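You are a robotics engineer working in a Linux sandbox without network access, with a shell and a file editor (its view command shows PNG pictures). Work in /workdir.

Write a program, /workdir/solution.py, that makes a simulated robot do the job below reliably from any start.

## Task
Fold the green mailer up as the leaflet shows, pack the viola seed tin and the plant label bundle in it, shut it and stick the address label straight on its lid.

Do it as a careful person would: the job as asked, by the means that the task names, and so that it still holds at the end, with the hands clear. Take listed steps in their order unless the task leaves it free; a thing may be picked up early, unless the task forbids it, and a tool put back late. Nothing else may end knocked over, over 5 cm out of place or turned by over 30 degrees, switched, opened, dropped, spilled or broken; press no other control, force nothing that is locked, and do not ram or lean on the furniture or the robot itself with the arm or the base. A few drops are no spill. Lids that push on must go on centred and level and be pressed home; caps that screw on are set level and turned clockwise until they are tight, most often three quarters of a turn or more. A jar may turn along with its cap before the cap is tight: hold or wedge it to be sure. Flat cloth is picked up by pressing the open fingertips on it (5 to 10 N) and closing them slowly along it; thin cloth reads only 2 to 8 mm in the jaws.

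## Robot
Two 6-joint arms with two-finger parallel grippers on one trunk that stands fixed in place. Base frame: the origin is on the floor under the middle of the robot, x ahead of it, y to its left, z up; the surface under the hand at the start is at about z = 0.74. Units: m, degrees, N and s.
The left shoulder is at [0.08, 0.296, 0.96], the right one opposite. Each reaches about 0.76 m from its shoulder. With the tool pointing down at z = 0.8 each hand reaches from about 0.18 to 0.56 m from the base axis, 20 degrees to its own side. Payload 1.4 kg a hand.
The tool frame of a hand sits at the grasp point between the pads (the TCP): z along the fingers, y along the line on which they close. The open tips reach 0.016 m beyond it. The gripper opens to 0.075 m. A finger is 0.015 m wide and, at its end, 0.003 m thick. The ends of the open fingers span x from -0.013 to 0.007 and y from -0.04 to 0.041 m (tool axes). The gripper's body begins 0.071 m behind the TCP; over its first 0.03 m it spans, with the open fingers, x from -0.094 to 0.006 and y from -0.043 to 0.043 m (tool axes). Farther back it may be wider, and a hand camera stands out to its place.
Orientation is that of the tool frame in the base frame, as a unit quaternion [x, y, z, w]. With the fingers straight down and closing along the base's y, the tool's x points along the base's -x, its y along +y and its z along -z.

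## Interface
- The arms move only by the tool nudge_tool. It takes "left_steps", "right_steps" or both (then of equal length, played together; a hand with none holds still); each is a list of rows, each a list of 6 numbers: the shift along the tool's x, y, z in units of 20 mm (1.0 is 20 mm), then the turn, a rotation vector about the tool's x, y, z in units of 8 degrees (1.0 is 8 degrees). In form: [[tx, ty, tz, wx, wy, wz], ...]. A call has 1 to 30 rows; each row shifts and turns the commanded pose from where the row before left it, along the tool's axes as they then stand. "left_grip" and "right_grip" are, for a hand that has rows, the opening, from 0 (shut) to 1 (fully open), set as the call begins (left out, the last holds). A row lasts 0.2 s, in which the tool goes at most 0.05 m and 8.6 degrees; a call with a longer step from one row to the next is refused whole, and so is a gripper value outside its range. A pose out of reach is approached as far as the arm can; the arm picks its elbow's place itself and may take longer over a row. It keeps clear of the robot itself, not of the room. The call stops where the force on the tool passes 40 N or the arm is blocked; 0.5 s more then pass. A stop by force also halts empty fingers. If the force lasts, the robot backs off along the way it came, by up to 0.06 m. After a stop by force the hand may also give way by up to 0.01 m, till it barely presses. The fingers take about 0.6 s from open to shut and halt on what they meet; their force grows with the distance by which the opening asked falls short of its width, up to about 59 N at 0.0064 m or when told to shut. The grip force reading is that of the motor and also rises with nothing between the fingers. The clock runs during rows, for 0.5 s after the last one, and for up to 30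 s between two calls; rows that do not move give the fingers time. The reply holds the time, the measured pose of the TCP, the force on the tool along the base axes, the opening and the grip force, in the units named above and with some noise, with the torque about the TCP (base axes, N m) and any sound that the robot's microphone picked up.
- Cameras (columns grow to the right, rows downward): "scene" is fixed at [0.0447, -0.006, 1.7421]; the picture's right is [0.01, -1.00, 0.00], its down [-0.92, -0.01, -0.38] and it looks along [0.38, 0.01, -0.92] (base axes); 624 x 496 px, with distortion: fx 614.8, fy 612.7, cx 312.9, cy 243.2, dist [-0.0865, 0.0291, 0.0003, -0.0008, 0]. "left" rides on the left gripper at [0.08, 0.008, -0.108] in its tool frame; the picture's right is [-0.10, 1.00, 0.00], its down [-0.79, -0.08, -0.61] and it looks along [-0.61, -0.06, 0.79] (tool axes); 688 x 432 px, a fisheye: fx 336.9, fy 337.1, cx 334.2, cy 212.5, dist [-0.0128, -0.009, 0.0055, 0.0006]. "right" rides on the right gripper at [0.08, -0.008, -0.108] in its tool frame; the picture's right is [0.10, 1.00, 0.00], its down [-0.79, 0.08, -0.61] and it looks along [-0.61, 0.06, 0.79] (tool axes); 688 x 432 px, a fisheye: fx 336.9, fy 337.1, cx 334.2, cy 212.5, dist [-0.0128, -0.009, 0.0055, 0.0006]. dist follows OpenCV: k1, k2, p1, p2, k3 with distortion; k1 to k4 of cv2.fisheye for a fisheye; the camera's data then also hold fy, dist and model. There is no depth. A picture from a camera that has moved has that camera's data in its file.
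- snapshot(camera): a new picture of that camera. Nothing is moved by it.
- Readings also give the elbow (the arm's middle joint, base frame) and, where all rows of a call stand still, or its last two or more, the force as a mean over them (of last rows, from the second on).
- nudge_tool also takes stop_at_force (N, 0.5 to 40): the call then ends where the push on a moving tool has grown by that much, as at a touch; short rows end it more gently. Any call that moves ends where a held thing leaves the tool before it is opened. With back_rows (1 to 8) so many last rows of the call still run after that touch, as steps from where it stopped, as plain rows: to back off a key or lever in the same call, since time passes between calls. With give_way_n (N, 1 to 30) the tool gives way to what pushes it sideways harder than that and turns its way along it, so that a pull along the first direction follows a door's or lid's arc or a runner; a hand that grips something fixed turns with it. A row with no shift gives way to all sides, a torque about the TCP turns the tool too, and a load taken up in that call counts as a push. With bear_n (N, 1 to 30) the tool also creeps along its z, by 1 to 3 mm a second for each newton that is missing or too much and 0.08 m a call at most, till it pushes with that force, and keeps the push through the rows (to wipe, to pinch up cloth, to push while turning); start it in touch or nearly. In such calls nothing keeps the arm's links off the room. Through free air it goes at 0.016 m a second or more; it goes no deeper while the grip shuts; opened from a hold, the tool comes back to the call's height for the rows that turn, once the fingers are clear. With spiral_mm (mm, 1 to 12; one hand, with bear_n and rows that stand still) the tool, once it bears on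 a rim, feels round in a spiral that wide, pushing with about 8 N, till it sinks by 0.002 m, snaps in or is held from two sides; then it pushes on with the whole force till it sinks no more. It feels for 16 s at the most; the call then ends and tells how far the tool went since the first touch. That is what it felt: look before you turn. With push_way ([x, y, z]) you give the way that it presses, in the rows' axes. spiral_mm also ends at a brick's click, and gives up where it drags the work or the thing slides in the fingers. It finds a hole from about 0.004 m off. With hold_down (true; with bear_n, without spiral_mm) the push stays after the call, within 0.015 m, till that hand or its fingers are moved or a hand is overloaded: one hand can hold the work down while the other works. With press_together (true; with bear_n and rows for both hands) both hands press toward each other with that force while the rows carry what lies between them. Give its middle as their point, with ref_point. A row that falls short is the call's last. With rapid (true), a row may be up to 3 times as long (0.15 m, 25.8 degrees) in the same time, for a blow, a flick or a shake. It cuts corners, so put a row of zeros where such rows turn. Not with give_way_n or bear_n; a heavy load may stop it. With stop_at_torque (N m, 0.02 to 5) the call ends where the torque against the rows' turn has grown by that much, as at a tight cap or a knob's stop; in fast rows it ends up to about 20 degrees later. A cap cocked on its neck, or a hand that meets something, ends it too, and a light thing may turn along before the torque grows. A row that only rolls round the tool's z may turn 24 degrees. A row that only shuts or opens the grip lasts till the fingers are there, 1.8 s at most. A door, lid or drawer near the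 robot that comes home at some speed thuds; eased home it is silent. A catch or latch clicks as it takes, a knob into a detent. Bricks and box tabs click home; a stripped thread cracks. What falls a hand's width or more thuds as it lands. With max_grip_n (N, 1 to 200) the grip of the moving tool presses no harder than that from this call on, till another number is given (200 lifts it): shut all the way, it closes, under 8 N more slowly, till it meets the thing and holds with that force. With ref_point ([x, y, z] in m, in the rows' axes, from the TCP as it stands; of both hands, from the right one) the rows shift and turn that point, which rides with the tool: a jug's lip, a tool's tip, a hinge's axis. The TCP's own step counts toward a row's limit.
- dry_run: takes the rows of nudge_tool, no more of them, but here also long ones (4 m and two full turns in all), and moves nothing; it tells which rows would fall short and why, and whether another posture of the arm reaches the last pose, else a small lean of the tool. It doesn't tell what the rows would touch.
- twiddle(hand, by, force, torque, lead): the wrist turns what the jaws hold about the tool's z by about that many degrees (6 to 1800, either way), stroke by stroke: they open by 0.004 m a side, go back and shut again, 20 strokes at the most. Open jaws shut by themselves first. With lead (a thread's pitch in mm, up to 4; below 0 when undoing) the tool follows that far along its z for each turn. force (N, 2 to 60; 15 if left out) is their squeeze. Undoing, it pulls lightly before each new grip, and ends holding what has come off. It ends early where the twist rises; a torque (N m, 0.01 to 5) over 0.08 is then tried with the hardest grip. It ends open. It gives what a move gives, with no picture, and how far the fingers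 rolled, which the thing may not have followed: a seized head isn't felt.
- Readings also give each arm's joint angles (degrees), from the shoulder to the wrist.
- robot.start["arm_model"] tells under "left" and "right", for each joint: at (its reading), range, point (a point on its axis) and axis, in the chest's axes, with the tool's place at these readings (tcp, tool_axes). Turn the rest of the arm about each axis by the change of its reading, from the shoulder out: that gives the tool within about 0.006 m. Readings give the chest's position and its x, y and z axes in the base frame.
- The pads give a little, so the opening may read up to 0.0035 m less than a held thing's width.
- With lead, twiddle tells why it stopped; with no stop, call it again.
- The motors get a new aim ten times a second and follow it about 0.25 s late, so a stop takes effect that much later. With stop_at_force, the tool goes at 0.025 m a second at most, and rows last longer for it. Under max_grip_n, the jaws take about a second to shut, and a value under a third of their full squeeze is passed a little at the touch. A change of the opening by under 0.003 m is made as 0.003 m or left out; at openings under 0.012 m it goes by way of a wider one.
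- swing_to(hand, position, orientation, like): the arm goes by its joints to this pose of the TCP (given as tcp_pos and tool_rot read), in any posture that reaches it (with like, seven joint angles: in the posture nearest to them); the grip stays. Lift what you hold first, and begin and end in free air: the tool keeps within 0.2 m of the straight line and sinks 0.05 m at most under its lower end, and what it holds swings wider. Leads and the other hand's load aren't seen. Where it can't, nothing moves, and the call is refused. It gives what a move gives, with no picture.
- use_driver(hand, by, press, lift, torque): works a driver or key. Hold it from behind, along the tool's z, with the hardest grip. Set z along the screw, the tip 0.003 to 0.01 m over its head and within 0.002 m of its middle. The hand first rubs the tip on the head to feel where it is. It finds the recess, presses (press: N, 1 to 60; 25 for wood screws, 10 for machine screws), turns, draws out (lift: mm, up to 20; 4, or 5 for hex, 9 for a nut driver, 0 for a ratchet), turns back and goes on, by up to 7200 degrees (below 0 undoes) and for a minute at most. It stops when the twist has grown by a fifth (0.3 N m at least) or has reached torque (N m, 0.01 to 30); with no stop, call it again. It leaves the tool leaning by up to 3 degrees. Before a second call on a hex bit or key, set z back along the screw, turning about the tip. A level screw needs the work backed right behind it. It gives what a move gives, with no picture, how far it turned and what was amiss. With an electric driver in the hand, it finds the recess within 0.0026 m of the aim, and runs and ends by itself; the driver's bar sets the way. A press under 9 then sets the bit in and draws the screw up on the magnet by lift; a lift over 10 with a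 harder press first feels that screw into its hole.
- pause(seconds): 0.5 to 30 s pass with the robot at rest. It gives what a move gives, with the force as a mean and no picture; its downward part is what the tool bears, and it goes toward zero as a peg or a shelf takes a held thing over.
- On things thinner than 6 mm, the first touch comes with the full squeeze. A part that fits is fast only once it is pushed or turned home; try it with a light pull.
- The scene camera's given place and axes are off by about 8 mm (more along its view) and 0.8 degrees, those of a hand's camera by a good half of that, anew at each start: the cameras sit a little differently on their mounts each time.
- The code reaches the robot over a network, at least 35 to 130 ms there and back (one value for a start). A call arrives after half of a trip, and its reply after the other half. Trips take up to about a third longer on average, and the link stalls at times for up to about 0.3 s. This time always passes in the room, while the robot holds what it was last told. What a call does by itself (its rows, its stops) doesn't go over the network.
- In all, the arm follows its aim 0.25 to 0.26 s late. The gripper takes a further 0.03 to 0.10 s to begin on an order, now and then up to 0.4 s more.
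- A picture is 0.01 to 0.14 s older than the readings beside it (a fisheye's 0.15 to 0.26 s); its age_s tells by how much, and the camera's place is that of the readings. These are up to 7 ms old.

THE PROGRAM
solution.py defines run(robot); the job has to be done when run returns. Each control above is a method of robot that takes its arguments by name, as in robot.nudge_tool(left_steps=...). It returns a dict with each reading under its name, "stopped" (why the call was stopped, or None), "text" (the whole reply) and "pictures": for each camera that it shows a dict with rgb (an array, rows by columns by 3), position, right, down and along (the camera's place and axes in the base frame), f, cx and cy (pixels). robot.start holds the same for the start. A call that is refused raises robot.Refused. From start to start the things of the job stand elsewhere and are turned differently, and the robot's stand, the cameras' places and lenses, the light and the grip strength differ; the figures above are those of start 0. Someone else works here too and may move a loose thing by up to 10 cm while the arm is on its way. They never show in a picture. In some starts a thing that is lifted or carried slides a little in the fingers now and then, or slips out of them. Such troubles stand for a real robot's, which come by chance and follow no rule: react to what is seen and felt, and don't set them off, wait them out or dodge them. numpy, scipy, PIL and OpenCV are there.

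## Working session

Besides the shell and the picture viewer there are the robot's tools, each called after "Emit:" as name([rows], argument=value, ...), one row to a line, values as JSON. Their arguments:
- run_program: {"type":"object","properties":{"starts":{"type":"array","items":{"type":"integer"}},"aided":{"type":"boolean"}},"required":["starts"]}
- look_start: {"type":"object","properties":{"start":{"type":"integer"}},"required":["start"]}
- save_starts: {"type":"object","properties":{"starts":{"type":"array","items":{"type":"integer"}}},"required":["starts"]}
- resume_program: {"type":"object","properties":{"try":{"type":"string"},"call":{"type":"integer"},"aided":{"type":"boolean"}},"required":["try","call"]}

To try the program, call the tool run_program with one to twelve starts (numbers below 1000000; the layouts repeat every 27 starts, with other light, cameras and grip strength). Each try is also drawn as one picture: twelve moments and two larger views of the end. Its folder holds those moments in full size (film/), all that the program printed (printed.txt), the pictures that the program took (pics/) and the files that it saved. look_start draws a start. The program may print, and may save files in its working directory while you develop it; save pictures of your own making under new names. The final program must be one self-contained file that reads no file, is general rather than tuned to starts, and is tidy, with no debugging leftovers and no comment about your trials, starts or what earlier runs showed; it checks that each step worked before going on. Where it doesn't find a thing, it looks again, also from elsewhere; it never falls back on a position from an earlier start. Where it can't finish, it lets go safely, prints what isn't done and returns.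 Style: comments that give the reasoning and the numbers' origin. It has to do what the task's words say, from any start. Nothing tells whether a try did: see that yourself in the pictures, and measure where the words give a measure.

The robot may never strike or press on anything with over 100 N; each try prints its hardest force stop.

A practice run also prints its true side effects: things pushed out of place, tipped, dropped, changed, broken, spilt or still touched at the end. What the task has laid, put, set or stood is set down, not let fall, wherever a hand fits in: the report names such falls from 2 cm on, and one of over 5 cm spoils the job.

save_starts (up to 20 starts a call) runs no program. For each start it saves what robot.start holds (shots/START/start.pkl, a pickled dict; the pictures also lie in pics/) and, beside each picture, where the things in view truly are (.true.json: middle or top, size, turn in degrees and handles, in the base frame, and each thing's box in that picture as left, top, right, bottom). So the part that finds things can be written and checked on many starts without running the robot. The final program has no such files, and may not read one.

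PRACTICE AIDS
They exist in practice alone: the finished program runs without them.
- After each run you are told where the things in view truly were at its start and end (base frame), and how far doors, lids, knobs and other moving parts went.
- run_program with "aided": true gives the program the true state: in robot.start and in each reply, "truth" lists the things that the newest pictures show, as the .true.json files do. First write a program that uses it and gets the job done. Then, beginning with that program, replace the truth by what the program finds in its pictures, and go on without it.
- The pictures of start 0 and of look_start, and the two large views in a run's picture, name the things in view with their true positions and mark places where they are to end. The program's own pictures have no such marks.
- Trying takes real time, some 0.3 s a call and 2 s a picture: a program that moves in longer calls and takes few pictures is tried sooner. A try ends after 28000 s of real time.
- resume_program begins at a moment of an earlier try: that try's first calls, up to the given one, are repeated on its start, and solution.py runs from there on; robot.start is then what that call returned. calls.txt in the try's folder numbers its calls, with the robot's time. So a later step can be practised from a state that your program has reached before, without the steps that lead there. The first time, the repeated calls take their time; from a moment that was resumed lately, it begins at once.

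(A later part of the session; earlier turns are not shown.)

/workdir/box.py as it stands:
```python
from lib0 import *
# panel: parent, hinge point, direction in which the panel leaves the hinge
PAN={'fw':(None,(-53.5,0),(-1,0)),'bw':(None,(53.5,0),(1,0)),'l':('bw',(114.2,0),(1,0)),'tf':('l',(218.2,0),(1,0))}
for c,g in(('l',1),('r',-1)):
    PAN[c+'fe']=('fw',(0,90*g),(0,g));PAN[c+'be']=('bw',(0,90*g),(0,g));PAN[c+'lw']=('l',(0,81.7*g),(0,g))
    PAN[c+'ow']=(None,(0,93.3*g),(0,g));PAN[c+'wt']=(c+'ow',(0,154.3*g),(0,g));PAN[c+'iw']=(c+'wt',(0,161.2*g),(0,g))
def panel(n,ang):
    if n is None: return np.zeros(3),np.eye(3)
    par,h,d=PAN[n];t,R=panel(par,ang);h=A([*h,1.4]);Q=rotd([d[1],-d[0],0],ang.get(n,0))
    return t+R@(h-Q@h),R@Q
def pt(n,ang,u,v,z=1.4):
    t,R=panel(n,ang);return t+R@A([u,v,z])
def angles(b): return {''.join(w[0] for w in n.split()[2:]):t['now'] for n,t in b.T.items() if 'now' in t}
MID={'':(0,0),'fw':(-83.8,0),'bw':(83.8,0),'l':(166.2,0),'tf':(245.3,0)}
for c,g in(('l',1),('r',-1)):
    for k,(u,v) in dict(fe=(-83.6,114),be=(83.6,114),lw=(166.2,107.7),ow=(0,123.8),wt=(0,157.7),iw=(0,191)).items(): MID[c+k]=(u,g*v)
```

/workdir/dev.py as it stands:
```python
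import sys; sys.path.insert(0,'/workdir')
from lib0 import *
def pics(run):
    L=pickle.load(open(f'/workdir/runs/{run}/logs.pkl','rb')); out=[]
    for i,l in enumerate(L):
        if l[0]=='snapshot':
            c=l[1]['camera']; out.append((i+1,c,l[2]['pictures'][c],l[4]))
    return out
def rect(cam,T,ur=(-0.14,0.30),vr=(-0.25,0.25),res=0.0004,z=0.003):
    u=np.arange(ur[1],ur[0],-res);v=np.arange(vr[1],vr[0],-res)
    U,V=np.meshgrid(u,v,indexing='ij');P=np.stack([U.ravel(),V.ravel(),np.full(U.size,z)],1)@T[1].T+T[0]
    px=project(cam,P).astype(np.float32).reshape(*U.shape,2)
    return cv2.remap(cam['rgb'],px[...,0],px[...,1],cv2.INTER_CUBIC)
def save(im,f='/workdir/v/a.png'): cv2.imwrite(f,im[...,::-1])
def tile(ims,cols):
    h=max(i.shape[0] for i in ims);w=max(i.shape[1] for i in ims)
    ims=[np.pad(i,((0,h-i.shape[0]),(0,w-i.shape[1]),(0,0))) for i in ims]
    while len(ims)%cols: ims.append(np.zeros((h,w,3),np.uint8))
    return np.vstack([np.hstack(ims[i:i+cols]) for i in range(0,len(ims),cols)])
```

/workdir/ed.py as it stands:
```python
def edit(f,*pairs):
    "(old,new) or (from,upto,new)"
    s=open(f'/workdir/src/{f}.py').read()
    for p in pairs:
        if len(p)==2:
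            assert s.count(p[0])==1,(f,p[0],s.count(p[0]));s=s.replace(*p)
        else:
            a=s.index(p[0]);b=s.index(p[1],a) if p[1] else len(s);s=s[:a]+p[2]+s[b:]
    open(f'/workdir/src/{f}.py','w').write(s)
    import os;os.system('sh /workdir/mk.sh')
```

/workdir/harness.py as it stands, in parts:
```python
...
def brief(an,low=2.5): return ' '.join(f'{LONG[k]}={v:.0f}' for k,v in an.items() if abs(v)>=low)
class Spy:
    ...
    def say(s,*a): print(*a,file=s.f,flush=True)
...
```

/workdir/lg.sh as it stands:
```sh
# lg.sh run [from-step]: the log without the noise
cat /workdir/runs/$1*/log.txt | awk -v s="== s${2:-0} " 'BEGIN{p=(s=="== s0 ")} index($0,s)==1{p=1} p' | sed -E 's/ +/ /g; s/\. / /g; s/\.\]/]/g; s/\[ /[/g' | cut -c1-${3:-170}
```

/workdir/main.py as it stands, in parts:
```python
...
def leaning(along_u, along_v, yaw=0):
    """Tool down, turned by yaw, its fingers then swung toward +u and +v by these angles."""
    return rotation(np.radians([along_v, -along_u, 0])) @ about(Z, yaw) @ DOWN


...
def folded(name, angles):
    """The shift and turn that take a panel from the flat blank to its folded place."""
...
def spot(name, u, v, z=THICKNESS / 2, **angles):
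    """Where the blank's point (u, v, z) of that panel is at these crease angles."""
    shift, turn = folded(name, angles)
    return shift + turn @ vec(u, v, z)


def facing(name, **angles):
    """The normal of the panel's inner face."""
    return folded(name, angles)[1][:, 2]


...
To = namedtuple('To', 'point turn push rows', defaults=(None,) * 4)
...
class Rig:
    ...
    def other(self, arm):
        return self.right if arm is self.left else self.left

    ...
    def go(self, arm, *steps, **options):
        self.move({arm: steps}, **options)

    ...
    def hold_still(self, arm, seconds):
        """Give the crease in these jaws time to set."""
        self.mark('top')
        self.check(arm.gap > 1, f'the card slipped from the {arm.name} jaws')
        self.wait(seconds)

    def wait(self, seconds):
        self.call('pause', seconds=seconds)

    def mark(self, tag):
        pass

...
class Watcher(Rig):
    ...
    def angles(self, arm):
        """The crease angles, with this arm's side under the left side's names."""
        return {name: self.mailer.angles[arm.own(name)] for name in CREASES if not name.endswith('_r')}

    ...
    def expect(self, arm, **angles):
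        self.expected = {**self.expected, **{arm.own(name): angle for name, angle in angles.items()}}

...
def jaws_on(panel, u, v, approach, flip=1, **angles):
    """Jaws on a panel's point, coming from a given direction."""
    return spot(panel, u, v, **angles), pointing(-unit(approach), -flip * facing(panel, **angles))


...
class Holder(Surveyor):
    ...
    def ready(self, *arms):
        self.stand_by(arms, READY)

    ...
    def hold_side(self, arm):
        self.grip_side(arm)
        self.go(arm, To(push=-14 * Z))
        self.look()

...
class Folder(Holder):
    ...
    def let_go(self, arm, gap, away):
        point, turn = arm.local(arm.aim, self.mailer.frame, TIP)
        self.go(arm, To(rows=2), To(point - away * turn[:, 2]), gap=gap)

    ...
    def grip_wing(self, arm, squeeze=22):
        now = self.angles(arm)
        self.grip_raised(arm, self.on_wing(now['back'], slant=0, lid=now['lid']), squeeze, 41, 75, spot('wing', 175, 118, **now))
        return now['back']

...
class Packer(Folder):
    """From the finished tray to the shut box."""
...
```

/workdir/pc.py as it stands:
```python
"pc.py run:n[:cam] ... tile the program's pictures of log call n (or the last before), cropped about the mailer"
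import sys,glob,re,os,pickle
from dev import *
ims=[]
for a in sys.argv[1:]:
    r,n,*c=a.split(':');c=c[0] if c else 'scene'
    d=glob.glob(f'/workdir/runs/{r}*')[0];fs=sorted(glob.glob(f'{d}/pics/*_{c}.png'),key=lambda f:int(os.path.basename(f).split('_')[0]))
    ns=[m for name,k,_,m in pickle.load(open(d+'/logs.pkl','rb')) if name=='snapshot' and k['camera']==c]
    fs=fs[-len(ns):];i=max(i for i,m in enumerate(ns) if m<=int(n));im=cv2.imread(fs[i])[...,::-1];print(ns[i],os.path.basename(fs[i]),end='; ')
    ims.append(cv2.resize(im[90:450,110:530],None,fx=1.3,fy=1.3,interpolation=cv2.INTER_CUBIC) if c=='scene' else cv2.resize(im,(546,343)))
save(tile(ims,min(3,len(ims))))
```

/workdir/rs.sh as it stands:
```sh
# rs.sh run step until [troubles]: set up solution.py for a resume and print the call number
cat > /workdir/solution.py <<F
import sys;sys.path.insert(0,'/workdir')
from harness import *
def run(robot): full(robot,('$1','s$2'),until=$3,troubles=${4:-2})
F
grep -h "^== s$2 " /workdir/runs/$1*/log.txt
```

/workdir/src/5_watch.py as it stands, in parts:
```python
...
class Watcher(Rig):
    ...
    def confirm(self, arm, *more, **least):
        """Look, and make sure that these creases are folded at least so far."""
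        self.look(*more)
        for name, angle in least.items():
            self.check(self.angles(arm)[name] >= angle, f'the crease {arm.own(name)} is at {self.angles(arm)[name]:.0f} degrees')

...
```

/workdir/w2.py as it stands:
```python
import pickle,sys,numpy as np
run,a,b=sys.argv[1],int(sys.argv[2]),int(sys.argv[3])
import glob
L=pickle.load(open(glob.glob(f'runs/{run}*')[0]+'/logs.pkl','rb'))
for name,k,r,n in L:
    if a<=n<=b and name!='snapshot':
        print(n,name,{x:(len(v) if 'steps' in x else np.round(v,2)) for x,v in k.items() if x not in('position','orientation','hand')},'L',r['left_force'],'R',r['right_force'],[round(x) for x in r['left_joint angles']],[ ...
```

```bash
cd /workdir && sh lg.sh 124_ 12 200
```

```text
== s12 fold the right wing call 534 clock 0 MB 104
538 pinched llw=86 fw=89 rwt=92 | d [-0 -3] 0 L[-13 89 32][2 -1 2]g8.9
541 LOOK [388 4 -4] fw=92 bw=90 llw=92 rwt=82
now fw=92 bw=90 l=-3 tf=71 lfe=90 lbe=90 llw=-2 low=90 lwt=82 liw=98
543 start llw=86 fw=89 rwt=92 | d [-1 0] 0 L[-17 90 28][-2 -3 -2]g8.9 R[82 121 113][-2 0 0]g0.0
546 a8 rlw=13 | d [-2 -0] -1 L[-17 89 28][-2 -4 -2]g8.9 R[42 119 112][-9 -3 -1]g0.0
549 a18 | d [-3 -0] -1 L[-17 89 27][-2 -4 -3]g8.9 R[37 115 115][-8 -7 1]g0.0
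552 a28 | d [-4 -1] -2 L[-17 89 27][-2 -4 -3]g8.9 R[33 112 117][-5 -8 4]g0.0
555 a37 rlw=18 | d [-4 -1] -2 L[-17 89 27][-2 -4 -3]g8.9 R[31 109 119][-1 -8 6]g0.0
558 a47 rlw=21 | d [-4 -1] -2 L[-17 89 27][-2 -4 -3]g8.9 R[30 105 122][3 -8 8]g0.0
561 a57 | d [-5 -1] -2 L[-17 89 27][-2 -4 -3]g8.9 R[30 102 122][8 -6 8]g0.0
564 a67 | d [-5 -1] -3 L[-17 89 27][-2 -4 -3]g8.9 R[32 97 123][12 -5 9]g0.0
567 a76 rlw=16 l=12 | d [-5 -1] -3 L[-17 89 27][-2 -4 -3]g8.9 R[34 93 126][17 -3 11]g0.0
570 a86 | d [-5 -1] -3 L[-17 89 27][-2 -4 -3]g8.9 R[35 88 128][20 -2 13]g0.0
573 a96 rlw=22 | d [-5 -1] -3 L[-17 89 27][-2 -4 -3]g8.9 R[37 83 130][21 0 14]g0.0
```

```bash
cd /workdir && cat > exp/wing.py <<'F'
import sys;sys.path.insert(0,'/workdir')
from harness import *
import main
old=main.Packer.fold_wing
def fold_wing(self, arm, farthest=145):
    if isinstance(self,Rehearsal): return old(self,arm)
    self.hold_side(self.other(arm))
    now = self.angles(arm)
    self.robot.say('now',brief(now,0))
    self.grip_wing(arm,40)
    def on(angle,lid):
        an=dict(back=90,lid=lid,wing=angle)
        ax=folded('wing',an)[1]
        return To(*jaws_on('wing',170,104,0.7*ax[:,1]+0.7*ax[:,0],**an))
    for a,l in((0,-12),(15,-12),(30,-12),(45,-12),(60,-10),(75,-8)):
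        self.go(arm,on(a,l),stride=6);self.mark(f'a{a} q{np.degrees(arm.q).round()}')
    self.wait(3)
    self.go(arm,on(55,-4),on(40,0),stride=6)
    self.let_go(arm,30,60);self.mark('let go')
    raise Stop
main.Packer.fold_wing=fold_wing
F
cat exp/wing.py > solution.py; echo "def run(robot): full(robot,('121_start323','s11'),until=11,troubles=0)" >> solution.py
```

```text
(no output)
```

Emit:
resume_program(try="121_start323", call=504, aided=true)

```text
start 323: the program ran to its end; ended at 957 s after 27 calls; force stops 0; side effects: sp box right side is still touched; sp box right inner is still touched; picture: runs/125_start323/film.png
truly, at the start (base frame, m): green mailer middle [0.283, 0.176, 0.741], turned -91.0 degrees; viola seed tin middle [0.284, 0.469, 0.748], turned -146.0 degrees; green mailer inside top [0.287, 0.176, 0.743], turned -91.0 degrees; plant label bundle middle [0.423, 0.414, 0.748], turned 161.0 degrees; address label middle [0.389, -0.252, 0.815], turned -101.0 degrees; green mailer right wall top middle [0.281, 0.019, 0.741], turned to 0.0 degrees (shut 90.0, open 0.0); green mailer right inner wall middle [0.28, -0.015, 0.741], turned to 0.0 degrees (shut 90.0, open 0.0); green mailer right outer wall middle [0.281, 0.052, 0.741], turned to -0.0 degrees (shut 90.0, open 0.0); green mailer right front ear middle [0.199, 0.064, 0.741], turned to -0.0 degrees (shut 90.0, open 0.0); green mailer right back ear middle [0.364, 0.062, 0.741], turned to 0.0 degrees (shut 90.0, open 0.0); green mailer left wall top middle [0.286, 0.334, 0.741], turned to 0.0 degrees (shut 90.0, open 0.0); green mailer left outer wall middle [0.285, 0.3, 0.741], turned to -0.0 degrees (shut 90.0, open 0.0); green mailer left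 inner wall middle [0.286, 0.368, 0.741], turned to 0.0 degrees (shut 90.0, open 0.0); green mailer left back ear middle [0.368, 0.288, 0.741], turned to 0.0 degrees (shut 90.0, open 0.0); green mailer left front ear middle [0.202, 0.291, 0.741], turned to -0.0 degrees (shut 90.0, open 0.0); green mailer front wall middle [0.199, 0.178, 0.741], turned to -0.0 degrees (shut 90.0, open 0.0)
truly, at the end (base frame, m): green mailer middle [0.411, -0.001, 0.743], turned -91.0 degrees; viola seed tin middle [0.435, -0.011, 0.753], turned 90.0 degrees; green mailer inside top [0.415, -0.001, 0.745], turned -91.0 degrees; plant label bundle middle [0.385, -0.006, 0.753], turned 92.0 degrees; address label middle [0.389, -0.252, 0.815], turned -101.0 degrees; green mailer right front ear middle [0.379, -0.091, 0.771], turned to 89.5 degrees (shut 90.0, open 0.0); green mailer right outer wall middle [0.409, -0.095, 0.772], turned to 89.6 degrees (shut 90.0, open 0.0); green mailer right inner wall middle [0.409, -0.089, 0.772], turned to 86.5 degrees (shut 90.0, open 0.0); green mailer right wall top middle [0.409, -0.092, 0.802], turned to 94.0 degrees (shut 90.0, open 0.0); green mailer right back ear middle [0.44, -0.092, 0.771], turned to 89.5 degrees (shut 90.0, open 0.0); green mailer left lid wing middle [0.456, 0.096, 0.859], turned to 37.1 degrees (shut 90.0, open 0.0); green mailer front wall middle [0.357, -0.001, 0.773], turned to 88.9 degrees (shut 90.0, open 0.0); green mailer left wall top middle [0.412, 0.088, 0.807], turned to 75.3 degrees (shut 90.0, open 0.0); green mailer right lid wing middle [0.472, -0.108, 0.854], turned to -16.3 degrees (shut 90.0, open 0.0); green mailer back wall middle [0.465, -0.003, 0.774], turned to 88.9 degrees (shut 90.0, open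 0.0); green mailer left outer wall middle [0.412, 0.092, 0.776], turned to 89.7 degrees (shut 90.0, open 0.0)
truly, parts that move: green mailer right wall top turns from 90 (shut) to 0 (open) degrees: 0 at the start, 0 to 94 on the way, 94 at the end; green mailer right inner wall turns from 90 (shut) to 0 (open) degrees: 0 at the start, 0 to 87.5 on the way, 86.5 at the end; green mailer right outer wall turns from 90 (shut) to 0 (open) degrees: -0 at the start, -0 to 90.4 on the way, 89.6 at the end; green mailer right front ear turns from 90 (shut) to 0 (open) degrees: -0 at the start, -0 to 89.5 on the way, 89.5 at the end; green mailer right back ear turns from 90 (shut) to 0 (open) degrees: 0 at the start, 0 to 90 on the way, 89.5 at the end; green mailer left wall top turns from 90 (shut) to 0 (open) degrees: 0 at the start, 0 to 75.3 on the way, 75.3 at the end; green mailer left outer wall turns from 90 (shut) to 0 (open) degrees: -0 at the start, -0 to 89.7 on the way, 89.7 at the end; green mailer left inner wall turns from 90 (shut) to 0 (open) degrees: 0 at the start, 0 to 103.8 on the way, 103.8 at the end
```

```bash
cd /workdir && sh lg.sh 125_ 11 200
```

```text
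== s11 fold the left wing call 504 clock 0 MB 104
508 pinched lwt=75 riw=88 rwt=93 | d [-2 1] 0 R[-14 87 28][1 -3 -2]g9.0
511 LOOK [404 -2 -1] lwt=82 rwt=82 riw=98 POSE [3.3 2.4 -0.1]
now fw=91 bw=89 l=6 tf=72 lfe=90 lbe=90 llw=1 low=90 lwt=82 liw=98
515 pinched llw=-4 lwt=75 riw=87 liw=104 rwt=93 | d [-3 -2] 0 L[50 101 116][-1 -1 -2]g2.4 R[-16 89 25][-1 -3 -5]g9.0
517 a0 q[-13 46 70 62 -47 70] llw=-1 l=-11 | d [-2 -4] 0 L[64 98 120][-1 -6 3]g2.1 R[-16 90 25][0 -3 -5]g9.0
519 a15 q[-15 36 87 41 -41 49] llw=14 | d [-2 -4] 0 L[61 97 122][2 -6 4]g2.1 R[-16 90 25][0 -3 -5]g9.0
521 a30 q[-18 28 99 25 -32 30] llw=28 | d [-2 -4] 0 L[57 96 123][3 -5 4]g2.1 R[-16 90 25][0 -3 -5]g9.0
523 a45 q[-22 22 106 16 -19 13] llw=44 | d [-2 -4] 0 L[53 93 124][4 -5 4]g2.1 R[-15 90 25][0 -3 -5]g9.0
525 a60 q[-27 18 112 10 -5 -2] llw=59 | d [-2 -4] 0 L[49 89 124][4 -4 3]g2.1 R[-15 90 25][0 -3 -5]g9.0
527 a75 q[-31 17 114 9 7 -15] llw=68 | d [-3 -4] 0 L[44 84 128][4 -3 8]g2.7 R[-15 90 25][1 -2 -5]g9.0
531 let go llw=37 | d [-2 -3] 1 L[11 128 162][-1 -3 1]g30.3 R[-14 90 24][1 -3 -6]g9.0
```

```bash
cd /workdir && python - <<'E'
from ed import edit
edit('8_pack',('''    def fold_wing(self, arm, farthest=145):
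        """It should come to rest at a right angle: beyond 95 degrees it is in the tuck flap's way."""
        self.hold_side(self.other(arm))
        now = self.angles(arm)

        def behind(angle, share=1.0, off=4):
            # The lid gives some degrees under the push.
            angles = dict(back=now['back'], lid=now['lid'] + 4 * share * np.cos(np.radians(angle)), wing=angle)
            return To(spot('wing', 166, WING_V + 40, -off, **angles), leaning(np.interp(angle, (0, 150), (-5, 38)), -50),
                      4 * share * facing('wing', **angles))

        # The finger is 20 mm wide at its end, and the lid's lean is only known to 5 degrees.
        start, clear = behind(min(0, now['wing']), 0, 26), behind(80, 0, 20).point
        self.go(arm, To(vec(10, 200, 140), start.turn), To(start.point + vec(3, 45, 30)), start, gap=0, still=1)
        self.expect(arm, wing=92)
        self.go(arm, *[behind(a) for a in np.linspace(8, farthest, 15)], still=1)
        self.mark('wing')
        self.wait(15)
        self.go(arm, *[behind(a, (a - 85) / (farthest - 85)) for a in np.linspace(farthest, 85, 5)], To(clear, push=0), To(clear + vec(-10, 70, 30)),
                READY)
''','''    def start_wing(self, arm):
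        """Its heel clears the side wall by 1 mm, and not at all once a push has bent the lid forward.
        So the first part of the turn is made in the jaws, with the lid held back."""
        def turned(wing, lid):
            angles = dict(back=90, lid=lid, wing=wing)
            return To(*jaws_on('wing', 170, 104, folded('wing', angles)[1] @ vec(0.65, 0.75, 0), **angles))

        self.grip_wing(arm, 40)
        self.expect(arm, wing=35, lid=2)
        self.go(arm, *[turned(a, -12) for a in (0, 15, 30, 45, 62)], stride=6, still=1)
        self.hold_still(arm, 5)
        self.go(arm, turned(40, 2), stride=6)
        self.let_go(arm, 30, 60)

    def fold_wing(self, arm, farthest=145):
        """It should come to rest at a right angle: beyond 95 degrees it is in the tuck flap's way."""
        self.hold_side(self.other(arm))
        lid = self.angles(arm)['lid'] + self.angles(arm)['back'] - 90
        if self.angles(arm)['wing'] < 30:
            self.start_wing(arm)
            lid = 2

        def behind(angle, share=1.0, off=4):
            # The lid gives some degrees under the push.
            angles = dict(back=90, lid=lid + 4 * share * np.cos(np.radians(angle)), wing=angle)
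            return To(spot('wing', 166, WING_V + 40, -off, **angles), leaning(np.interp(angle, (0, 150), (-5, 38)), -50),
                      4 * share * facing('wing', **angles))

        # The finger is 20 mm wide at its end, and the lid's lean is only known to 5 degrees.
        start, clear = behind(10, 0, 26), behind(80, 0, 20).point
        self.go(arm, To(vec(10, 200, 150), start.turn), To(start.point + vec(3, 45, 30)), start, gap=0, still=1)
        self.expect(arm, wing=92)
        self.go(arm, *[behind(a) for a in np.linspace(25, farthest, 13)], still=1)
        self.mark('wing')
        self.wait(15)
        self.go(arm, *[behind(a, (a - 85) / (farthest - 85)) for a in np.linspace(farthest, 85, 5)], To(clear, push=0),
                To(clear + vec(-10, 70, 30)), READY)
'''))
E
cat src/6_survey.py; sh rs.sh 121_start323 11 13 2
```

```text
# ---------------------------------------------------------------------------- the rest of the table

# patches are the rectangles that one sees from above, outermost first, with their colours. sure
# is the correlation that a clear view of the thing passes and nothing else on the table reaches.
Thing = namedtuple('Thing', 'name length width height sure patches')
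TIN = Thing('viola seed tin', 85, 55, 17, 0.66, (
    (105, 75, (0.75, 0.75, 0.78)), (86, 56, (0.65, 0.55, 1.15)), (77, 47, (1.8, 1.85, 1.95)), (66, 24, (1.45, 1.45, 1.65))))
BUNDLE = Thing('plant label bundle', 120, 22, 16, 0.7, (
    (140, 46, (0.85, 0.85, 0.85)), (112, 23, (1.6, 1.5, 1.28)), (43, 23, (1.3, 1.05, 0.6))))
LABEL = Thing('address label', 85, 60, 75, 0.8, ((105, 100, (0.4, 0.45, 0.55)), (85, 60, (1.5, 1.6, 1.8))))
# Brightness, then two colour differences. These count for more, since shadows leave them alone.
OPPONENTS = np.array([[1, 1, 1], [5, 0, -5], [4, -8, 4]], np.float32).T

Sighting = namedtuple('Sighting', 'score frame shift yaw')  # the last two on the plane that was searched


def ticks(span, step):
    count = int(span / step / 2)
    return step * np.arange(-count, count + 1)


def template(thing, step):
    along, across = (ticks(side, step) for side in thing.patches[0][:2])
    image = np.zeros((len(along), len(across), 3)) + thing.patches[0][2]
    for length, width, colour in thing.patches[1:]:
        cover = np.outer(*(np.clip((side / 2 - abs(t)) / step + 0.5, 0, 1) for side, t in ((length, along), (width, across))))
        image += cover[..., None] * (colour - image)
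    return image.astype(np.float32) @ OPPONENTS


def locate(thing, picture, plane, reach):
    """What looks most like the thing, lying on that plane within reach of its origin. By
    correlation from coarse to fine."""
    colours, (origin, axes), yaw = picture.colours() @ OPPONENTS, plane, 0
    centre = origin + thing.height * axes[:, 2]
    for step, reach, turns in ((3, reach, ticks(180, 8)), (1, 6, ticks(12, 2)), (0.5, 2, ticks(3, 0.3))):
        model, found = template(thing, step), []
        along, across = (ticks(side + 2 * reach, step) for side in thing.patches[0][:2])
        flat = grid(along, across, [0]).reshape(len(along), len(across), 3)
        for turn in yaw + turns:
            points = centre + flat @ (axes @ about(Z, turn)).T
            view = cv2.remap(colours, picture.pixels(points).astype(np.float32), None, cv2.INTER_LINEAR)
            scores = np.nan_to_num(cv2.matchTemplate(view, model, cv2.TM_CCOEFF_NORMED))
            row, column = np.unravel_index(scores.argmax(), scores.shape)
            found.append((scores.max(), turn, points[row + len(model) // 2, column + model.shape[1] // 2]))
        score, yaw, centre = max(found, key=lambda f: f[0])
    centre, yaw = centre - thing.height * axes[:, 2], (yaw + 90) % 180 - 90
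    return Sighting(score, (centre, axes @ about(Z, yaw)), (centre - origin) @ axes, yaw)


class Room:
    """A map of the table: its edge, and what stands on it in three classes of height."""

    STEP = 5
    CELLS = np.stack(np.meshgrid(np.arange(110, 820, STEP), np.arange(-620, 620, STEP), TABLE_Z, indexing='ij'), -1)[:, :, 0]

    def __init__(self, pictures):
        """The pictures show the flat blank, which counts as bare table."""
        self.times_bare = sum(self.shown(picture, picture.table | picture.mailer) for picture in pictures)
        bare = ndimage.binary_opening(sum(self.shown(picture, picture.table) for picture in pictures) >= 2, iterations=4)
        hull = cv2.convexHull(cv2.findNonZero(bare.astype(np.uint8)))
        self.top = cv2.fillConvexPoly(np.zeros(bare.shape, np.uint8), hull, 1) > 0
        self.outside = self.distances(self.top)
        self.places, self.obstacles = {}, {}

    def shown(self, picture, mask):
        """The cells that show within a mask, slivers aside."""
        return picture.lookup(cv2.morphologyEx(mask.astype(np.uint8), cv2.MORPH_OPEN, np.ones((7, 7))), self.CELLS).astype(int)

    def distances(self, inside):
        """From that region to each cell; negative within."""
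        if not inside.any():
            return np.full(inside.shape, 1000.0)
        return self.STEP * (ndimage.distance_transform_edt(~inside) - ndimage.distance_transform_edt(inside) - 0.5 + inside)

    def under(self, thing, length, width, shift=0):
        if thing not in self.places:
            return np.zeros_like(self.top)
        origin, axes = self.places[thing]
        return (abs((self.CELLS - origin) @ axes - shift * X)[..., :2] < (length / 2, width / 2)).all(-1)

    def update(self, pictures):
        self.times_bare += sum(self.shown(picture, picture.table) for picture in pictures)
        covered = ndimage.binary_opening((self.times_bare < 2) & (self.outside < -10), iterations=2)
        # The feeder stands behind and under the label, which sticks to whatever brushes it.
        feeder = self.distances(self.under(LABEL, 130, 122, 37) | self.under(LABEL, LABEL.length + 16, LABEL.width + 16))
        low = covered | self.under(TIN, TIN.length, TIN.width) | self.under(BUNDLE, BUNDLE.length, BUNDLE.width)
        # The table shows again behind what lies flat, but not behind a standing leaflet.
        tall = ndimage.binary_propagation(self.CELLS[..., 0] > 780, mask=covered & (feeder > 35)) & covered
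        self.obstacles = {25: self.distances(low), LABEL.height: feeder, 400: self.distances(tall)}

    def lookup(self, field, points):
        cells = np.rint((points[..., :2] - self.CELLS[0, 0, :2]) / self.STEP).astype(int)
        return field[np.clip(cells[..., 0], 0, len(field) - 1), np.clip(cells[..., 1], 0, field.shape[1] - 1)]

    def clearance(self, points, credit=0):
        """From each point to the nearest obstacle. All but the low ones may be credited with more."""
        fields = self.lookup(np.stack(list(self.obstacles.values()), -1), points)
        heights = np.array(list(self.obstacles))
        return (np.maximum(fields, points[..., 2:] - TABLE_Z - heights + credit) + credit * (heights > 25)).min(-1)


class Surveyor(Watcher):
    """Knows where the loose things lie."""

    def __init__(self, robot):
        super().__init__(robot)
        self.room, self.pictures = None, []
        self.loose = [TIN, BUNDLE, LABEL]

    def hand_for(self, thing):
        return self.right if thing is LABEL else self.left

    def notice(self, thing, pictures, reach=None):
        """Note where the thing is, from the first picture that shows it: within reach of where it
        was, or else anywhere on its hand's side of the table."""
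        centre = self.room.places[thing][0] if reach else self.hand_for(thing).mirror @ vec(430, 270, 0)
        for picture in pictures:
            if picture.arm in (None, self.hand_for(thing)):
                sighting = locate(thing, picture, flat_frame(*centre[:2], 0), reach or 330)
                if sighting.score > thing.sure:
                    self.room.places[thing] = sighting.frame
                    return True
        return False

    def sight_at(self, thing, pictures, point, reach, turn=np.eye(3)):
        """The best sighting on a plane that is given in the mailer's frame."""
        origin, axes = self.mailer.frame
        return max((locate(thing, picture, (origin + axes @ point, axes @ turn), reach) for picture in pictures),
                   key=lambda sighting: sighting.score)

    def search(self, thing):
        """Look from one place after another, high enough to pass over the open lid's wings."""
        arm = self.hand_for(thing)
        for x, y in ((260, 340), (420, 330), (500, 420), (330, 480), (480, 270), (260, 200)):
            self.go(arm, To(vec(x, y, 200), leaning(25 * (x > 400), 0)), frame=flat_frame(0, 0, 0), gap=OPEN, stride=35, still=1)
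            if self.notice(thing, [self.picture(arm.name), self.picture('scene')]):
                return
        raise Trouble(f'the {thing.name} was not found')

    def survey(self):
        pictures = self.calibrate()
        self.room, self.pictures = Room(pictures), pictures[-1:]
        for thing in self.loose:
            if not self.notice(thing, sorted(pictures[::-1], key=lambda picture: picture.fisheye)[:10]):
                self.search(thing)
                self.park(self.hand_for(thing))
        self.room.update(self.pictures)

    def hover(self, thing, approach):
        """Bring the hand over the thing and look again just before touching it: it may have been moved."""
        arm = self.hand_for(thing)
        for _ in range(4):
            origin, axes = self.room.places[thing]
            approach((origin, axes))
            if not self.notice(thing, [self.picture(arm.name)], 140):
                self.search(thing)
            elif norm(self.room.places[thing][0] - origin) < 15 and abs(self.room.places[thing][1][:, 0] @ axes[:, 1]) < 0.17:
                new = self.room.places[thing]
                return new[0], new[1] @ about(Z, 180 * (new[1][:, 0] @ axes[:, 0] < 0))
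        raise Trouble(f'the {thing.name} could not be made out from close by')


== s11 fold the left wing call 504 clock 925.9 MB 463
```

Emit:
resume_program(try="121_start323", call=504, aided=true)

```text
start 323: the program ran to its end; ended at 1184 s after 126 calls; force stops 0; side effects: none; picture: runs/126_start323/film.png
truly, at the start (base frame, m): green mailer middle [0.283, 0.176, 0.741], turned -91.0 degrees; viola seed tin middle [0.284, 0.469, 0.748], turned -146.0 degrees; green mailer inside top [0.287, 0.176, 0.743], turned -91.0 degrees; plant label bundle middle [0.423, 0.414, 0.748], turned 161.0 degrees; address label middle [0.389, -0.252, 0.815], turned -101.0 degrees; green mailer right wall top middle [0.281, 0.019, 0.741], turned to 0.0 degrees (shut 90.0, open 0.0); green mailer right inner wall middle [0.28, -0.015, 0.741], turned to 0.0 degrees (shut 90.0, open 0.0); green mailer right outer wall middle [0.281, 0.052, 0.741], turned to -0.0 degrees (shut 90.0, open 0.0); green mailer right front ear middle [0.199, 0.064, 0.741], turned to -0.0 degrees (shut 90.0, open 0.0); green mailer right back ear middle [0.364, 0.062, 0.741], turned to 0.0 degrees (shut 90.0, open 0.0); green mailer left wall top middle [0.286, 0.334, 0.741], turned to 0.0 degrees (shut 90.0, open 0.0); green mailer left outer wall middle [0.285, 0.3, 0.741], turned to -0.0 degrees (shut 90.0, open 0.0); green mailer left inner wall middle [0.286, 0.368, 0.741], turned to 0.0 degrees (shut 90.0, open 0.0); green mailer left back ear middle [0.368, 0.288, 0.741], turned to 0.0 degrees (shut 90.0, open 0.0); green mailer left front ear middle [0.202, 0.291, 0.741], turned to -0.0 degrees (shut 90.0, open 0.0); green mailer front wall middle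 [0.199, 0.178, 0.741], turned to -0.0 degrees (shut 90.0, open 0.0)
truly, at the end (base frame, m): address label middle [0.389, -0.252, 0.815], turned -101.0 degrees; green mailer left wall top middle [0.366, 0.13, 0.804], turned to 73.6 degrees (shut 90.0, open 0.0); green mailer right wall top middle [0.382, -0.049, 0.802], turned to 94.8 degrees (shut 90.0, open 0.0); green mailer left outer wall middle [0.365, 0.133, 0.772], turned to 89.8 degrees (shut 90.0, open 0.0); green mailer left inner wall middle [0.366, 0.126, 0.774], turned to 105.4 degrees (shut 90.0, open 0.0); green mailer left lid wing middle [0.367, 0.122, 0.778], turned to 89.0 degrees (shut 90.0, open 0.0); green mailer right outer wall middle [0.382, -0.053, 0.772], turned to 89.6 degrees (shut 90.0, open 0.0); green mailer right lid wing middle [0.383, -0.042, 0.778], turned to 87.9 degrees (shut 90.0, open 0.0); green mailer right inner wall middle [0.382, -0.046, 0.772], turned to 85.5 degrees (shut 90.0, open 0.0); label feeder middle [0.429, -0.26, 0.777], turned -101.0 degrees; green mailer lid middle [0.374, 0.04, 0.8], turned to 91.3 degrees (shut 90.0, open 0.0); green mailer tuck flap middle [0.323, 0.036, 0.771], turned to 88.3 degrees (shut 90.0, open 0.0); green mailer front wall middle [0.32, 0.035, 0.772], turned to 89.2 degrees (shut 90.0, open 0.0); green mailer back wall middle [0.427, 0.045, 0.772], turned to 91.2 degrees (shut 90.0, open 0.0); leaflet middle [0.758, 0.003, 0.873], turned -92.0 degrees; cover card middle [0.358, 0.635, 0.751], turned -89.0 degrees
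truly, parts that move: green mailer right wall top turns from 90 (shut) to 0 (open) degrees: 0 at the start, 0 to 95 on the way, 94.8 at the end; green mailer right inner wall turns from 90 (shut) to 0 (open) degrees: 0 at the start, 0 to 87.5 on the way, 85.5 at the end; green mailer right outer wall turns from 90 (shut) to 0 (open) degrees: -0 at the start, -0 to 90.3 on the way, 89.6 at the end; green mailer right front ear turns from 90 (shut) to 0 (open) degrees: -0 at the start, -0 to -0 on the way, -0 at the end; green mailer right back ear turns from 90 (shut) to 0 (open) degrees: 0 at the start, 0 to 89.8 on the way, 89.5 at the end; green mailer left wall top turns from 90 (shut) to 0 (open) degrees: 0 at the start, 0 to 75.3 on the way, 73.6 at the end; green mailer left outer wall turns from 90 (shut) to 0 (open) degrees: -0 at the start, -0 to 90.4 on the way, 89.8 at the end; green mailer left inner wall turns from 90 (shut) to 0 (open) degrees: 0 at the start, 0 to 106.2 on the way, 105.4 at the end
531 While trying to fold the left wing: the crease wing is at 70 degrees.
```

```bash
cd /workdir && sh lg.sh 126_ 11 200; sh rs.sh 121_start320 11 13 2
```

```text
== s11 fold the left wing call 504 clock 0 MB 104
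508 pinched riw=88 rwt=93 lwt=75 | d [-2 1] 0 R[-13 86 29][2 -4 -1]g9.0
511 LOOK [404 -1 -2] fw=92 lwt=82 rwt=82 riw=98 POSE [3.1 2.3 -0.1]
515 pinched riw=87 rwt=93 liw=104 lwt=75 llw=-4 fw=89 | d [-3 -2] 0 L[49 101 116][-1 -1 -1]g2.1 R[-16 89 26][0 -4 -4]g9.0
517 top llw=61 l=-13 | d [-2 -4] 0 L[51 89 124][5 -4 4]g2.1 R[-15 90 26][1 -4 -4]g9.0
523 wing llw=128 | d [-1 -3] 0 L[27 50 111][0 -2 -3]g0.0 R[-13 89 26][2 -4 -4]g8.7
531 LOOK [407 -3 -2] fw=92 l=0 tf=69 llw=70 lwt=82 rwt=82 liw=98 riw=98
531 TROUBLE While trying to fold the left wing: the crease wing is at 70 degrees.
549 LOOK [407 -2 -2] POSE [3 2.1 0 ]
553 pinched riw=87 rwt=93 lwt=75 fw=89 | d [-3 -1] 0 R[-14 88 31][1 -1 1]g9.0
556 LOOK [409 1 -1] lwt=82 rwt=82 riw=98 POSE [3.9 3.8 0.4]
559 wing rwt=93 liw=104 tf=66 lwt=75 llw=151 l=-6 riw=87 | d [-4 -4] 0 L[39 50 123][9 -2 7]g0.0 R[-18 91 27][-1 -1 -3]g9.0
567 LOOK [409 -2 -2] fw=92 l=-1 tf=71 llw=91 lwt=82 rwt=82 liw=98 riw=98
== s12 fold the right wing call 567 clock 1057.0 MB 152
571 pinched rwt=92 liw=105 lwt=75 fw=90 | d [-2 -7] 0 L[-12 87 32][3 -3 2]g8.7
574 LOOK [409 -7 -2] bw=91 rlw=-17 lwt=82 rwt=82 liw=98
578 pinched riw=87 rwt=92 liw=105 lwt=75 rlw=1 | d [-2 -1] 0 L[-15 91 28][0 -4 -2]g8.7 R[55 103 119][1 1 1]g2.1
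580 top rlw=61 l=-14 | d [-1 -1] 0 L[-14 91 28][1 -4 -2]g8.7 R[49 89 125][4 -3 4]g2.1
586 wing tf=66 llw=88 rlw=142 l=-6 | d [-1 -2] 0 L[-13 91 28][1 -4 -2]g8.7 R[38 52 123][10 0 8]g0.0
594 LOOK [412 -5 -2] fw=92 l=-2 rlw=84 lwt=82 rwt=82 liw=98 riw=98 POSE [3.2 4 0 ]
== s13 shut the lid call 594 clock 1120.7 MB 152
 plan [412 -5 -2] Rj2=21 Rj3=6
 plan -> [380 45 4]
599 pinched liw=106 lwt=74 riw=87 | d [-3 -7] 0 L[-12 88 32][3 -1 2]g8.7
607 LOOK [377 43 4] lwt=82 liw=98 riw=98 POSE [2.2 3.9 0 ]
610 press rwt=92 liw=105 tf=122 lwt=74 l=10 | d [-2 -4] 0 L[31 7 147][-9 2 -13]g39.6
612 43 tf=119 l=22 | d [-2 -3] 0 L[2 6 129][13 2 4]g40.2
 ! 613 stopped in row 4 (left hand): the held thing left the tool; the commanded pose is now the measured one
615 fork tf=134 l=28 | d [-6 -4] 1 L[-4 5 124][11 1 10]g27.0
617 60 tf=140 | d [-6 -4] 1 L[-4 4 121][20 0 23]g27.0
619 in rwt=95 rlw=88 l=65 | d [-6 -5] 1 L[-27 4 82][3 -1 5]g27.0
621 half tf=124 l=73 | d [-9 -6] 1 L[-36 4 76][1 0 1]g33.3
623 upright tf=96 l=83 | d [-13 -5] 2 L[-49 6 73][-4 1 -9]g52.5
625 pressed tf=88 fw=89 l=91 | d [-13 -5] 2 L[-51 3 62][-4 -1 -5]g52.2
630 LOOK [368 41 6] fw=92 tf=96 rlw=83 lwt=82 rwt=82 liw=98 POSE [2.8 3.6 0.1] ERR tf=96(88)
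== s11 fold the left wing call 516 clock 961.7 MB 486
```

```bash
cd /workdir && python pc.py 126_:517 126_:523 126_:559 126_:580 126_:586 126_:617; python w2.py 126_ 516 526;  python w2.py 126_ 556 561
```

```text
517 569_scene.png; 523 575_scene.png; 559 611_scene.png; 580 632_scene.png; 586 638_scene.png; 617 669_scene.png; 516 nudge_tool {'left_steps': 18} L [1.6, -0.3, 0.1] R [-2.6, -0.8, 17.8] [26, 18, 0, 115, 5, 85, 4] [41, 25, 0, 132, -10, 114, 37] 
518 pause {'seconds': np.int64(5)} L [2.0, 0.2, -0.5] R [-3.5, -1.5, 18.2] [26, 18, 0, 115, 5, 85, 4] [41, 25, 0, 132, -10, 114, 36] 
519 nudge_tool {'left_steps': 5} L [2.4, 0.1, 0.2] R [-2.6, -1.7, 18.7] [22, 14, 0, 128, -12, 69, -17] [41, 25, 0, 132, -10, 114, 36] 
520 nudge_tool {'left_grip': np.float64(0.4), 'left_steps': 5} L [1.1, -1.2, -0.8] R [-3.4, -1.0, 19.7] [18, 1, 0, 133, -1, 67, -21] [41, 25, 0, 132, -10, 114, 36] 
521 nudge_tool {'left_grip': np.float64(0.0), 'max_grip_n': np.int64(200), 'left_steps': 20} L [2.1, -0.4, -0.8] R [-2.3, 0.4, 17.3] [6, 53, 0, 68, 56, 42, 7] [41, 25, 0, 132, -10, 114, 36] 
522 nudge_tool {'left_steps': 16} L [-0.8, 0.6, 0.2] R [-1.8, -1.1, 17.5] [20, 22, 0, 133, -34, 61, 39] [41, 25, 0, 132, -10, 114, 36] 
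524 pause {'seconds': np.int64(15)} L [-1.4, 1.4, -0.4] R [-1.9, -1.0, 15.9] [20, 22, 0, 133, -34, 62, 39] [40, 25, 0, 132, -11, 114, 36] 
525 nudge_tool {'left_steps': 17} L [-0.1, -0.2, -0.2] R [-1.5, 0.1, 16.0] [6, 18, 0, 111, 37, 68, 9] [40, 25, 0, 132, -11, 114, 36] 
526 nudge_tool {'right_steps': 3} L [-0.1, 0.4, 0.1] R [-1.8, -0.6, 1.0] [6, 18, 0, 111, 37, 68, 9] [41, 25, 0, 130, -9, 115, 36] 
557 nudge_tool {'left_grip': np.float64(0.0), 'max_grip_n': np.int64(200), 'left_steps': 13} L [1.7, 0.3, -0.4] R [-2.5, -0.6, 19.8] [6, 54, 0, 65, 58, 42, 7] [41, 25, 0, 131, -9, 115, 37] 
558 nudge_tool {'left_steps': 16} L [-1.2, 1.6, 1.5] R [-3.0, -1.7, 19.4] [19, 23, 0, 131, -35, 60, 39] [41, 25, 0, 131, -9, 115, 37] 
560 pause {'seconds': np.int64(15)} L [-0.1, 0.5, 0.4] R [-2.9, -0.9, 19.4] [19, 23, 0, 131, -35, 60, 39] [41, 25, 0, 131, -9, 115, 37] 
561 nudge_tool {'left_steps': 17} L [-1.0, 0.2, -0.9] R [-3.1, -0.7, 19.6] [5, 18, 0, 110, 38, 68, 9] [41, 25, 0, 131, -9, 115, 37] 
```

View /workdir/v/a.png

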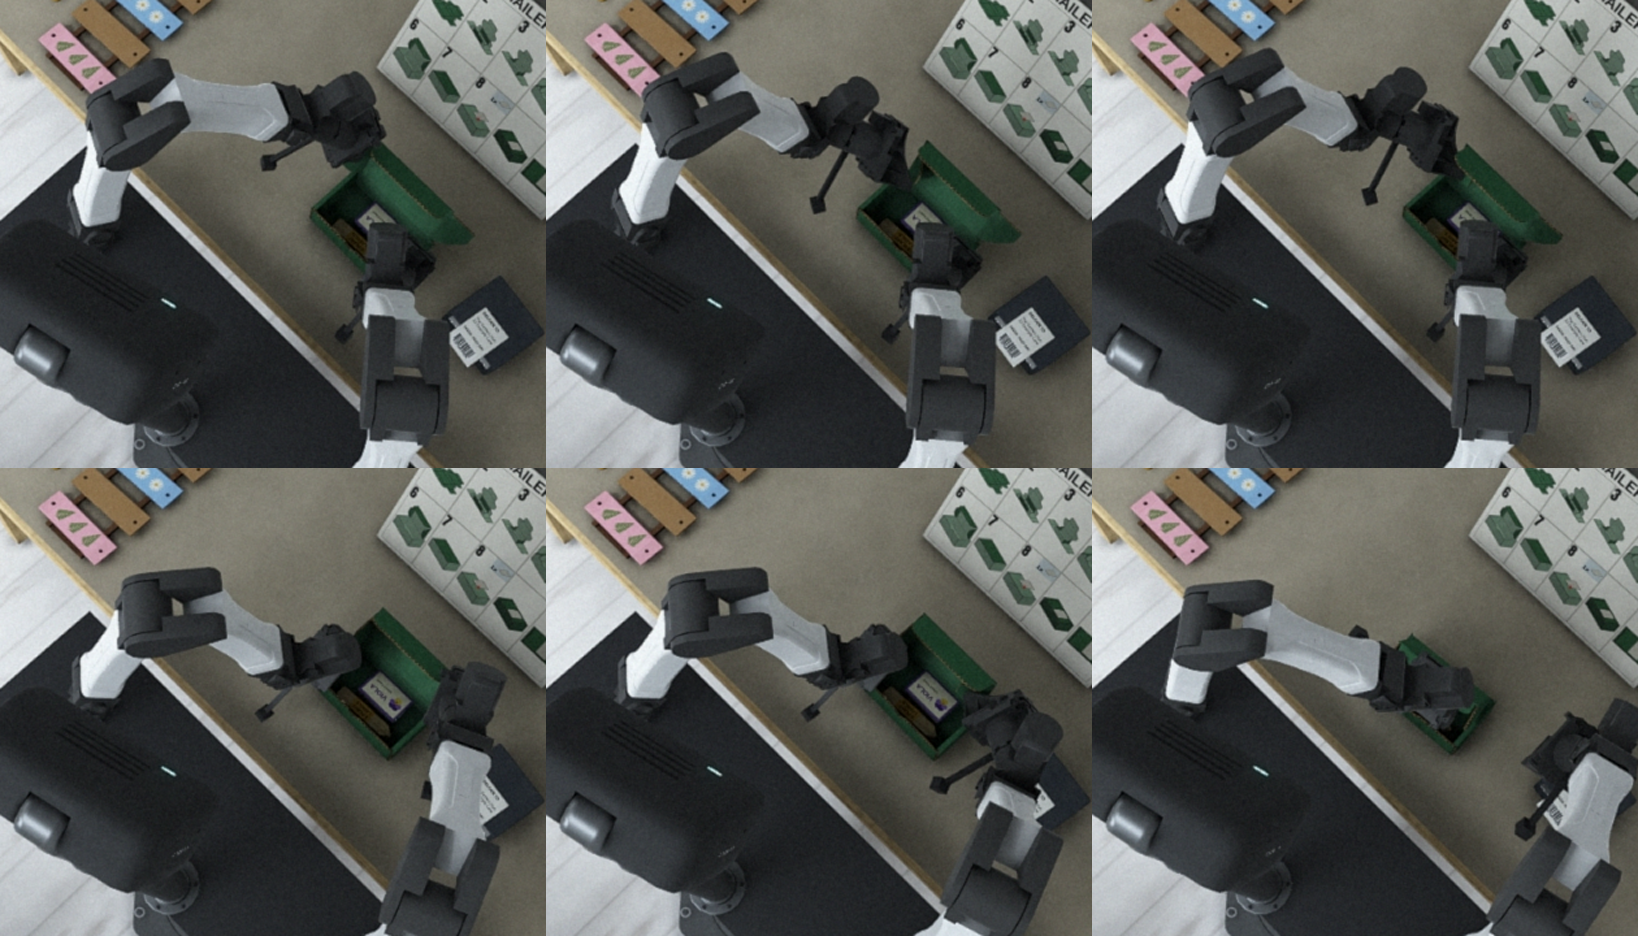

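```bash
cd /workdir && cat src/5_watch.py && python - <<'E'
from ed import edit
edit('8_pack',('''        self.expect(arm, wing=35, lid=2)
        self.go(arm, *[turned(a, -12) for a in (0, 15, 30, 45, 62)], stride=6, still=1)
        self.hold_still(arm, 5)
        self.go(arm, turned(40, 2), stride=6)
        self.let_go(arm, 30, 60)
''','''        self.expect(arm, wing=35, lid=0)
        self.go(arm, *[turned(a, -9) for a in (0, 15, 30, 45, 60)], turned(66, 0), stride=6, still=1)
        self.hold_still(arm, 4)
        self.go(arm, turned(40, 5), stride=6)
        self.let_go(arm, 30, 60)
        self.ready(arm)
        self.confirm(arm, wing=20)
'''),('''        lid = self.angles(arm)['lid'] + self.angles(arm)['back'] - 90
        if self.angles(arm)['wing'] < 30:
            self.start_wing(arm)
            lid = 2
''','''        if self.angles(arm)['wing'] < 30:
            self.start_wing(arm)
        now = self.angles(arm)
'''),("angles = dict(back=90, lid=lid + 4 * share * np.cos","angles = dict(back=now['back'], lid=now['lid'] + 4 * share * np.cos"))
E
sh rs.sh 121_start323 11 12 2
```

```text
# ---------------------------------------------------------------------------- following the mailer

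def misfit(mailer, pictures, reach):
    """Counts the edge points farther than about reach from the model, and the model's points on background."""
    total, dots = 0.0, mailer.dots()
    for picture in pictures:
        match = match_edges(mailer, picture, picture.eye, picture.axes)
        squares = (match.gap / np.where(match.firm, reach, 0.6 * reach)) ** 2
        total += np.where(match.firm, 1, 0.4) @ (squares / (1 + squares)) + 2 * picture.lookup(picture.background, dots).sum()
    return total


def explained(mailer, pictures):
    """The share of the outline in all pictures that the model accounts for."""
    matches = [match_edges(mailer, picture, picture.eye, picture.axes) for picture in pictures]
    hits = np.concatenate([(abs(m.gap) < 3 + m.depth / 250)[m.firm] for m in matches])
    return hits.sum() / max(len(hits), 60)


def refit(before, pictures, expected, locked, unsure=False):
    """Creases just worked on may be anywhere from where they were to beyond where they are
    expected, and after a mishap any crease may be anywhere. They are scanned through that span,
    and then everything is polished together."""
    if unsure:
        expected = {**before.angles, **expected}
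    if before.angles['back'] > 45:  # the upright lid sways at any touch, and its end is far out
        expected = {'lid': before.angles['lid'], **expected}
    doubts = {crease: 20 if crease in expected else 4 for crease in CREASES if crease not in locked}
    spans = {crease: (0, 90) if unsure else sorted((before.angles[crease], expected[crease]))
             for crease in doubts if crease in expected}

    def cost(mailer, reach):
        return misfit(mailer, pictures, reach) + sum(abs(mailer.angles[c] - expected[c]) for c in spans) / 10

    def scan(mailer, reach):
        for crease, (low, high) in spans.items():
            tries = [mailer.with_angles(**{crease: angle}) for angle in np.arange(low - 15, high + 25, 6)]
            mailer = min([mailer] + tries, key=lambda m: cost(m, reach))
        return mailer

    def polish(mailer, reaches):
        mailer = fit_mailer(mailer, pictures, (20, 20, 10), doubts, (0.8, 0.2), reaches).mailer
        # Seen edge-on, a wall could lean inward by any amount, but it never rests beyond upright.
        return mailer.with_angles(**{wall: min(mailer.angles[wall], 92) for wall in ('front', 'back')})

    starts = [before.with_angles(**expected), before][:1 + (len(spans) > 1)]
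    rough = [polish(scan(start, 7), (16, 10, 7)) for start in starts]
    return polish(scan(min(rough, key=lambda m: cost(m, 4)), 3.5), (7, 5, 3, 2))


class Watcher(Rig):
    """Keeps the mailer's pose and crease angles up to date."""

    def __init__(self, robot):
        super().__init__(robot)
        self.locked = set()  # creases that can no longer move, or no longer be seen
        self.expected = {}  # creases worked on since the last look, and where they should be now

    def angles(self, arm):
        """The crease angles, with this arm's side under the left side's names."""
        return {name: self.mailer.angles[arm.own(name)] for name in CREASES if not name.endswith('_r')}

    def lock(self, arm, **angles):
        angles = {arm.own(name): angle for name, angle in angles.items()}
        self.mailer = self.mailer.with_angles(**angles)
        self.locked = self.locked | set(angles)

    def expect(self, arm, **angles):
        self.expected = {**self.expected, **{arm.own(name): angle for name, angle in angles.items()}}

    def look(self, *more, unsure=False):
        """Refit the mailer to new pictures. An arm that pushes bends unread, so its camera is left out."""
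        cameras = ['scene'] + [arm.name for arm in self.arms if not arm.push.any()]
        self.pictures = [*map(self.picture, cameras), *more]
        self.mailer, self.expected = self.track(self.pictures, self.expected, unsure), {}

    def confirm(self, arm, *more, **least):
        """Look, and make sure that these creases are folded at least so far."""
        self.look(*more)
        for name, angle in least.items():
            self.check(self.angles(arm)[name] >= angle, f'the crease {arm.own(name)} is at {self.angles(arm)[name]:.0f} degrees')

    def track(self, pictures, expected, unsure):
        mailer = refit(self.mailer, pictures, expected, self.locked, unsure)
        if explained(mailer, pictures) < 0.7:  # it may have been moved: up to 10 cm, and turned
            poses = self.mailer.pose + grid(*[np.arange(-132, 133, 12)] * 2, np.arange(-36, 37, 6))
            moved = Mailer(search_pose(self.mailer.with_angles(**expected), pictures, poses)[0].pose, self.mailer.angles)
            mailer = min(mailer, refit(moved, pictures, expected, self.locked), key=lambda m: misfit(m, pictures, 4))
        return mailer


== s11 fold the left wing call 504 clock 925.9 MB 463
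```

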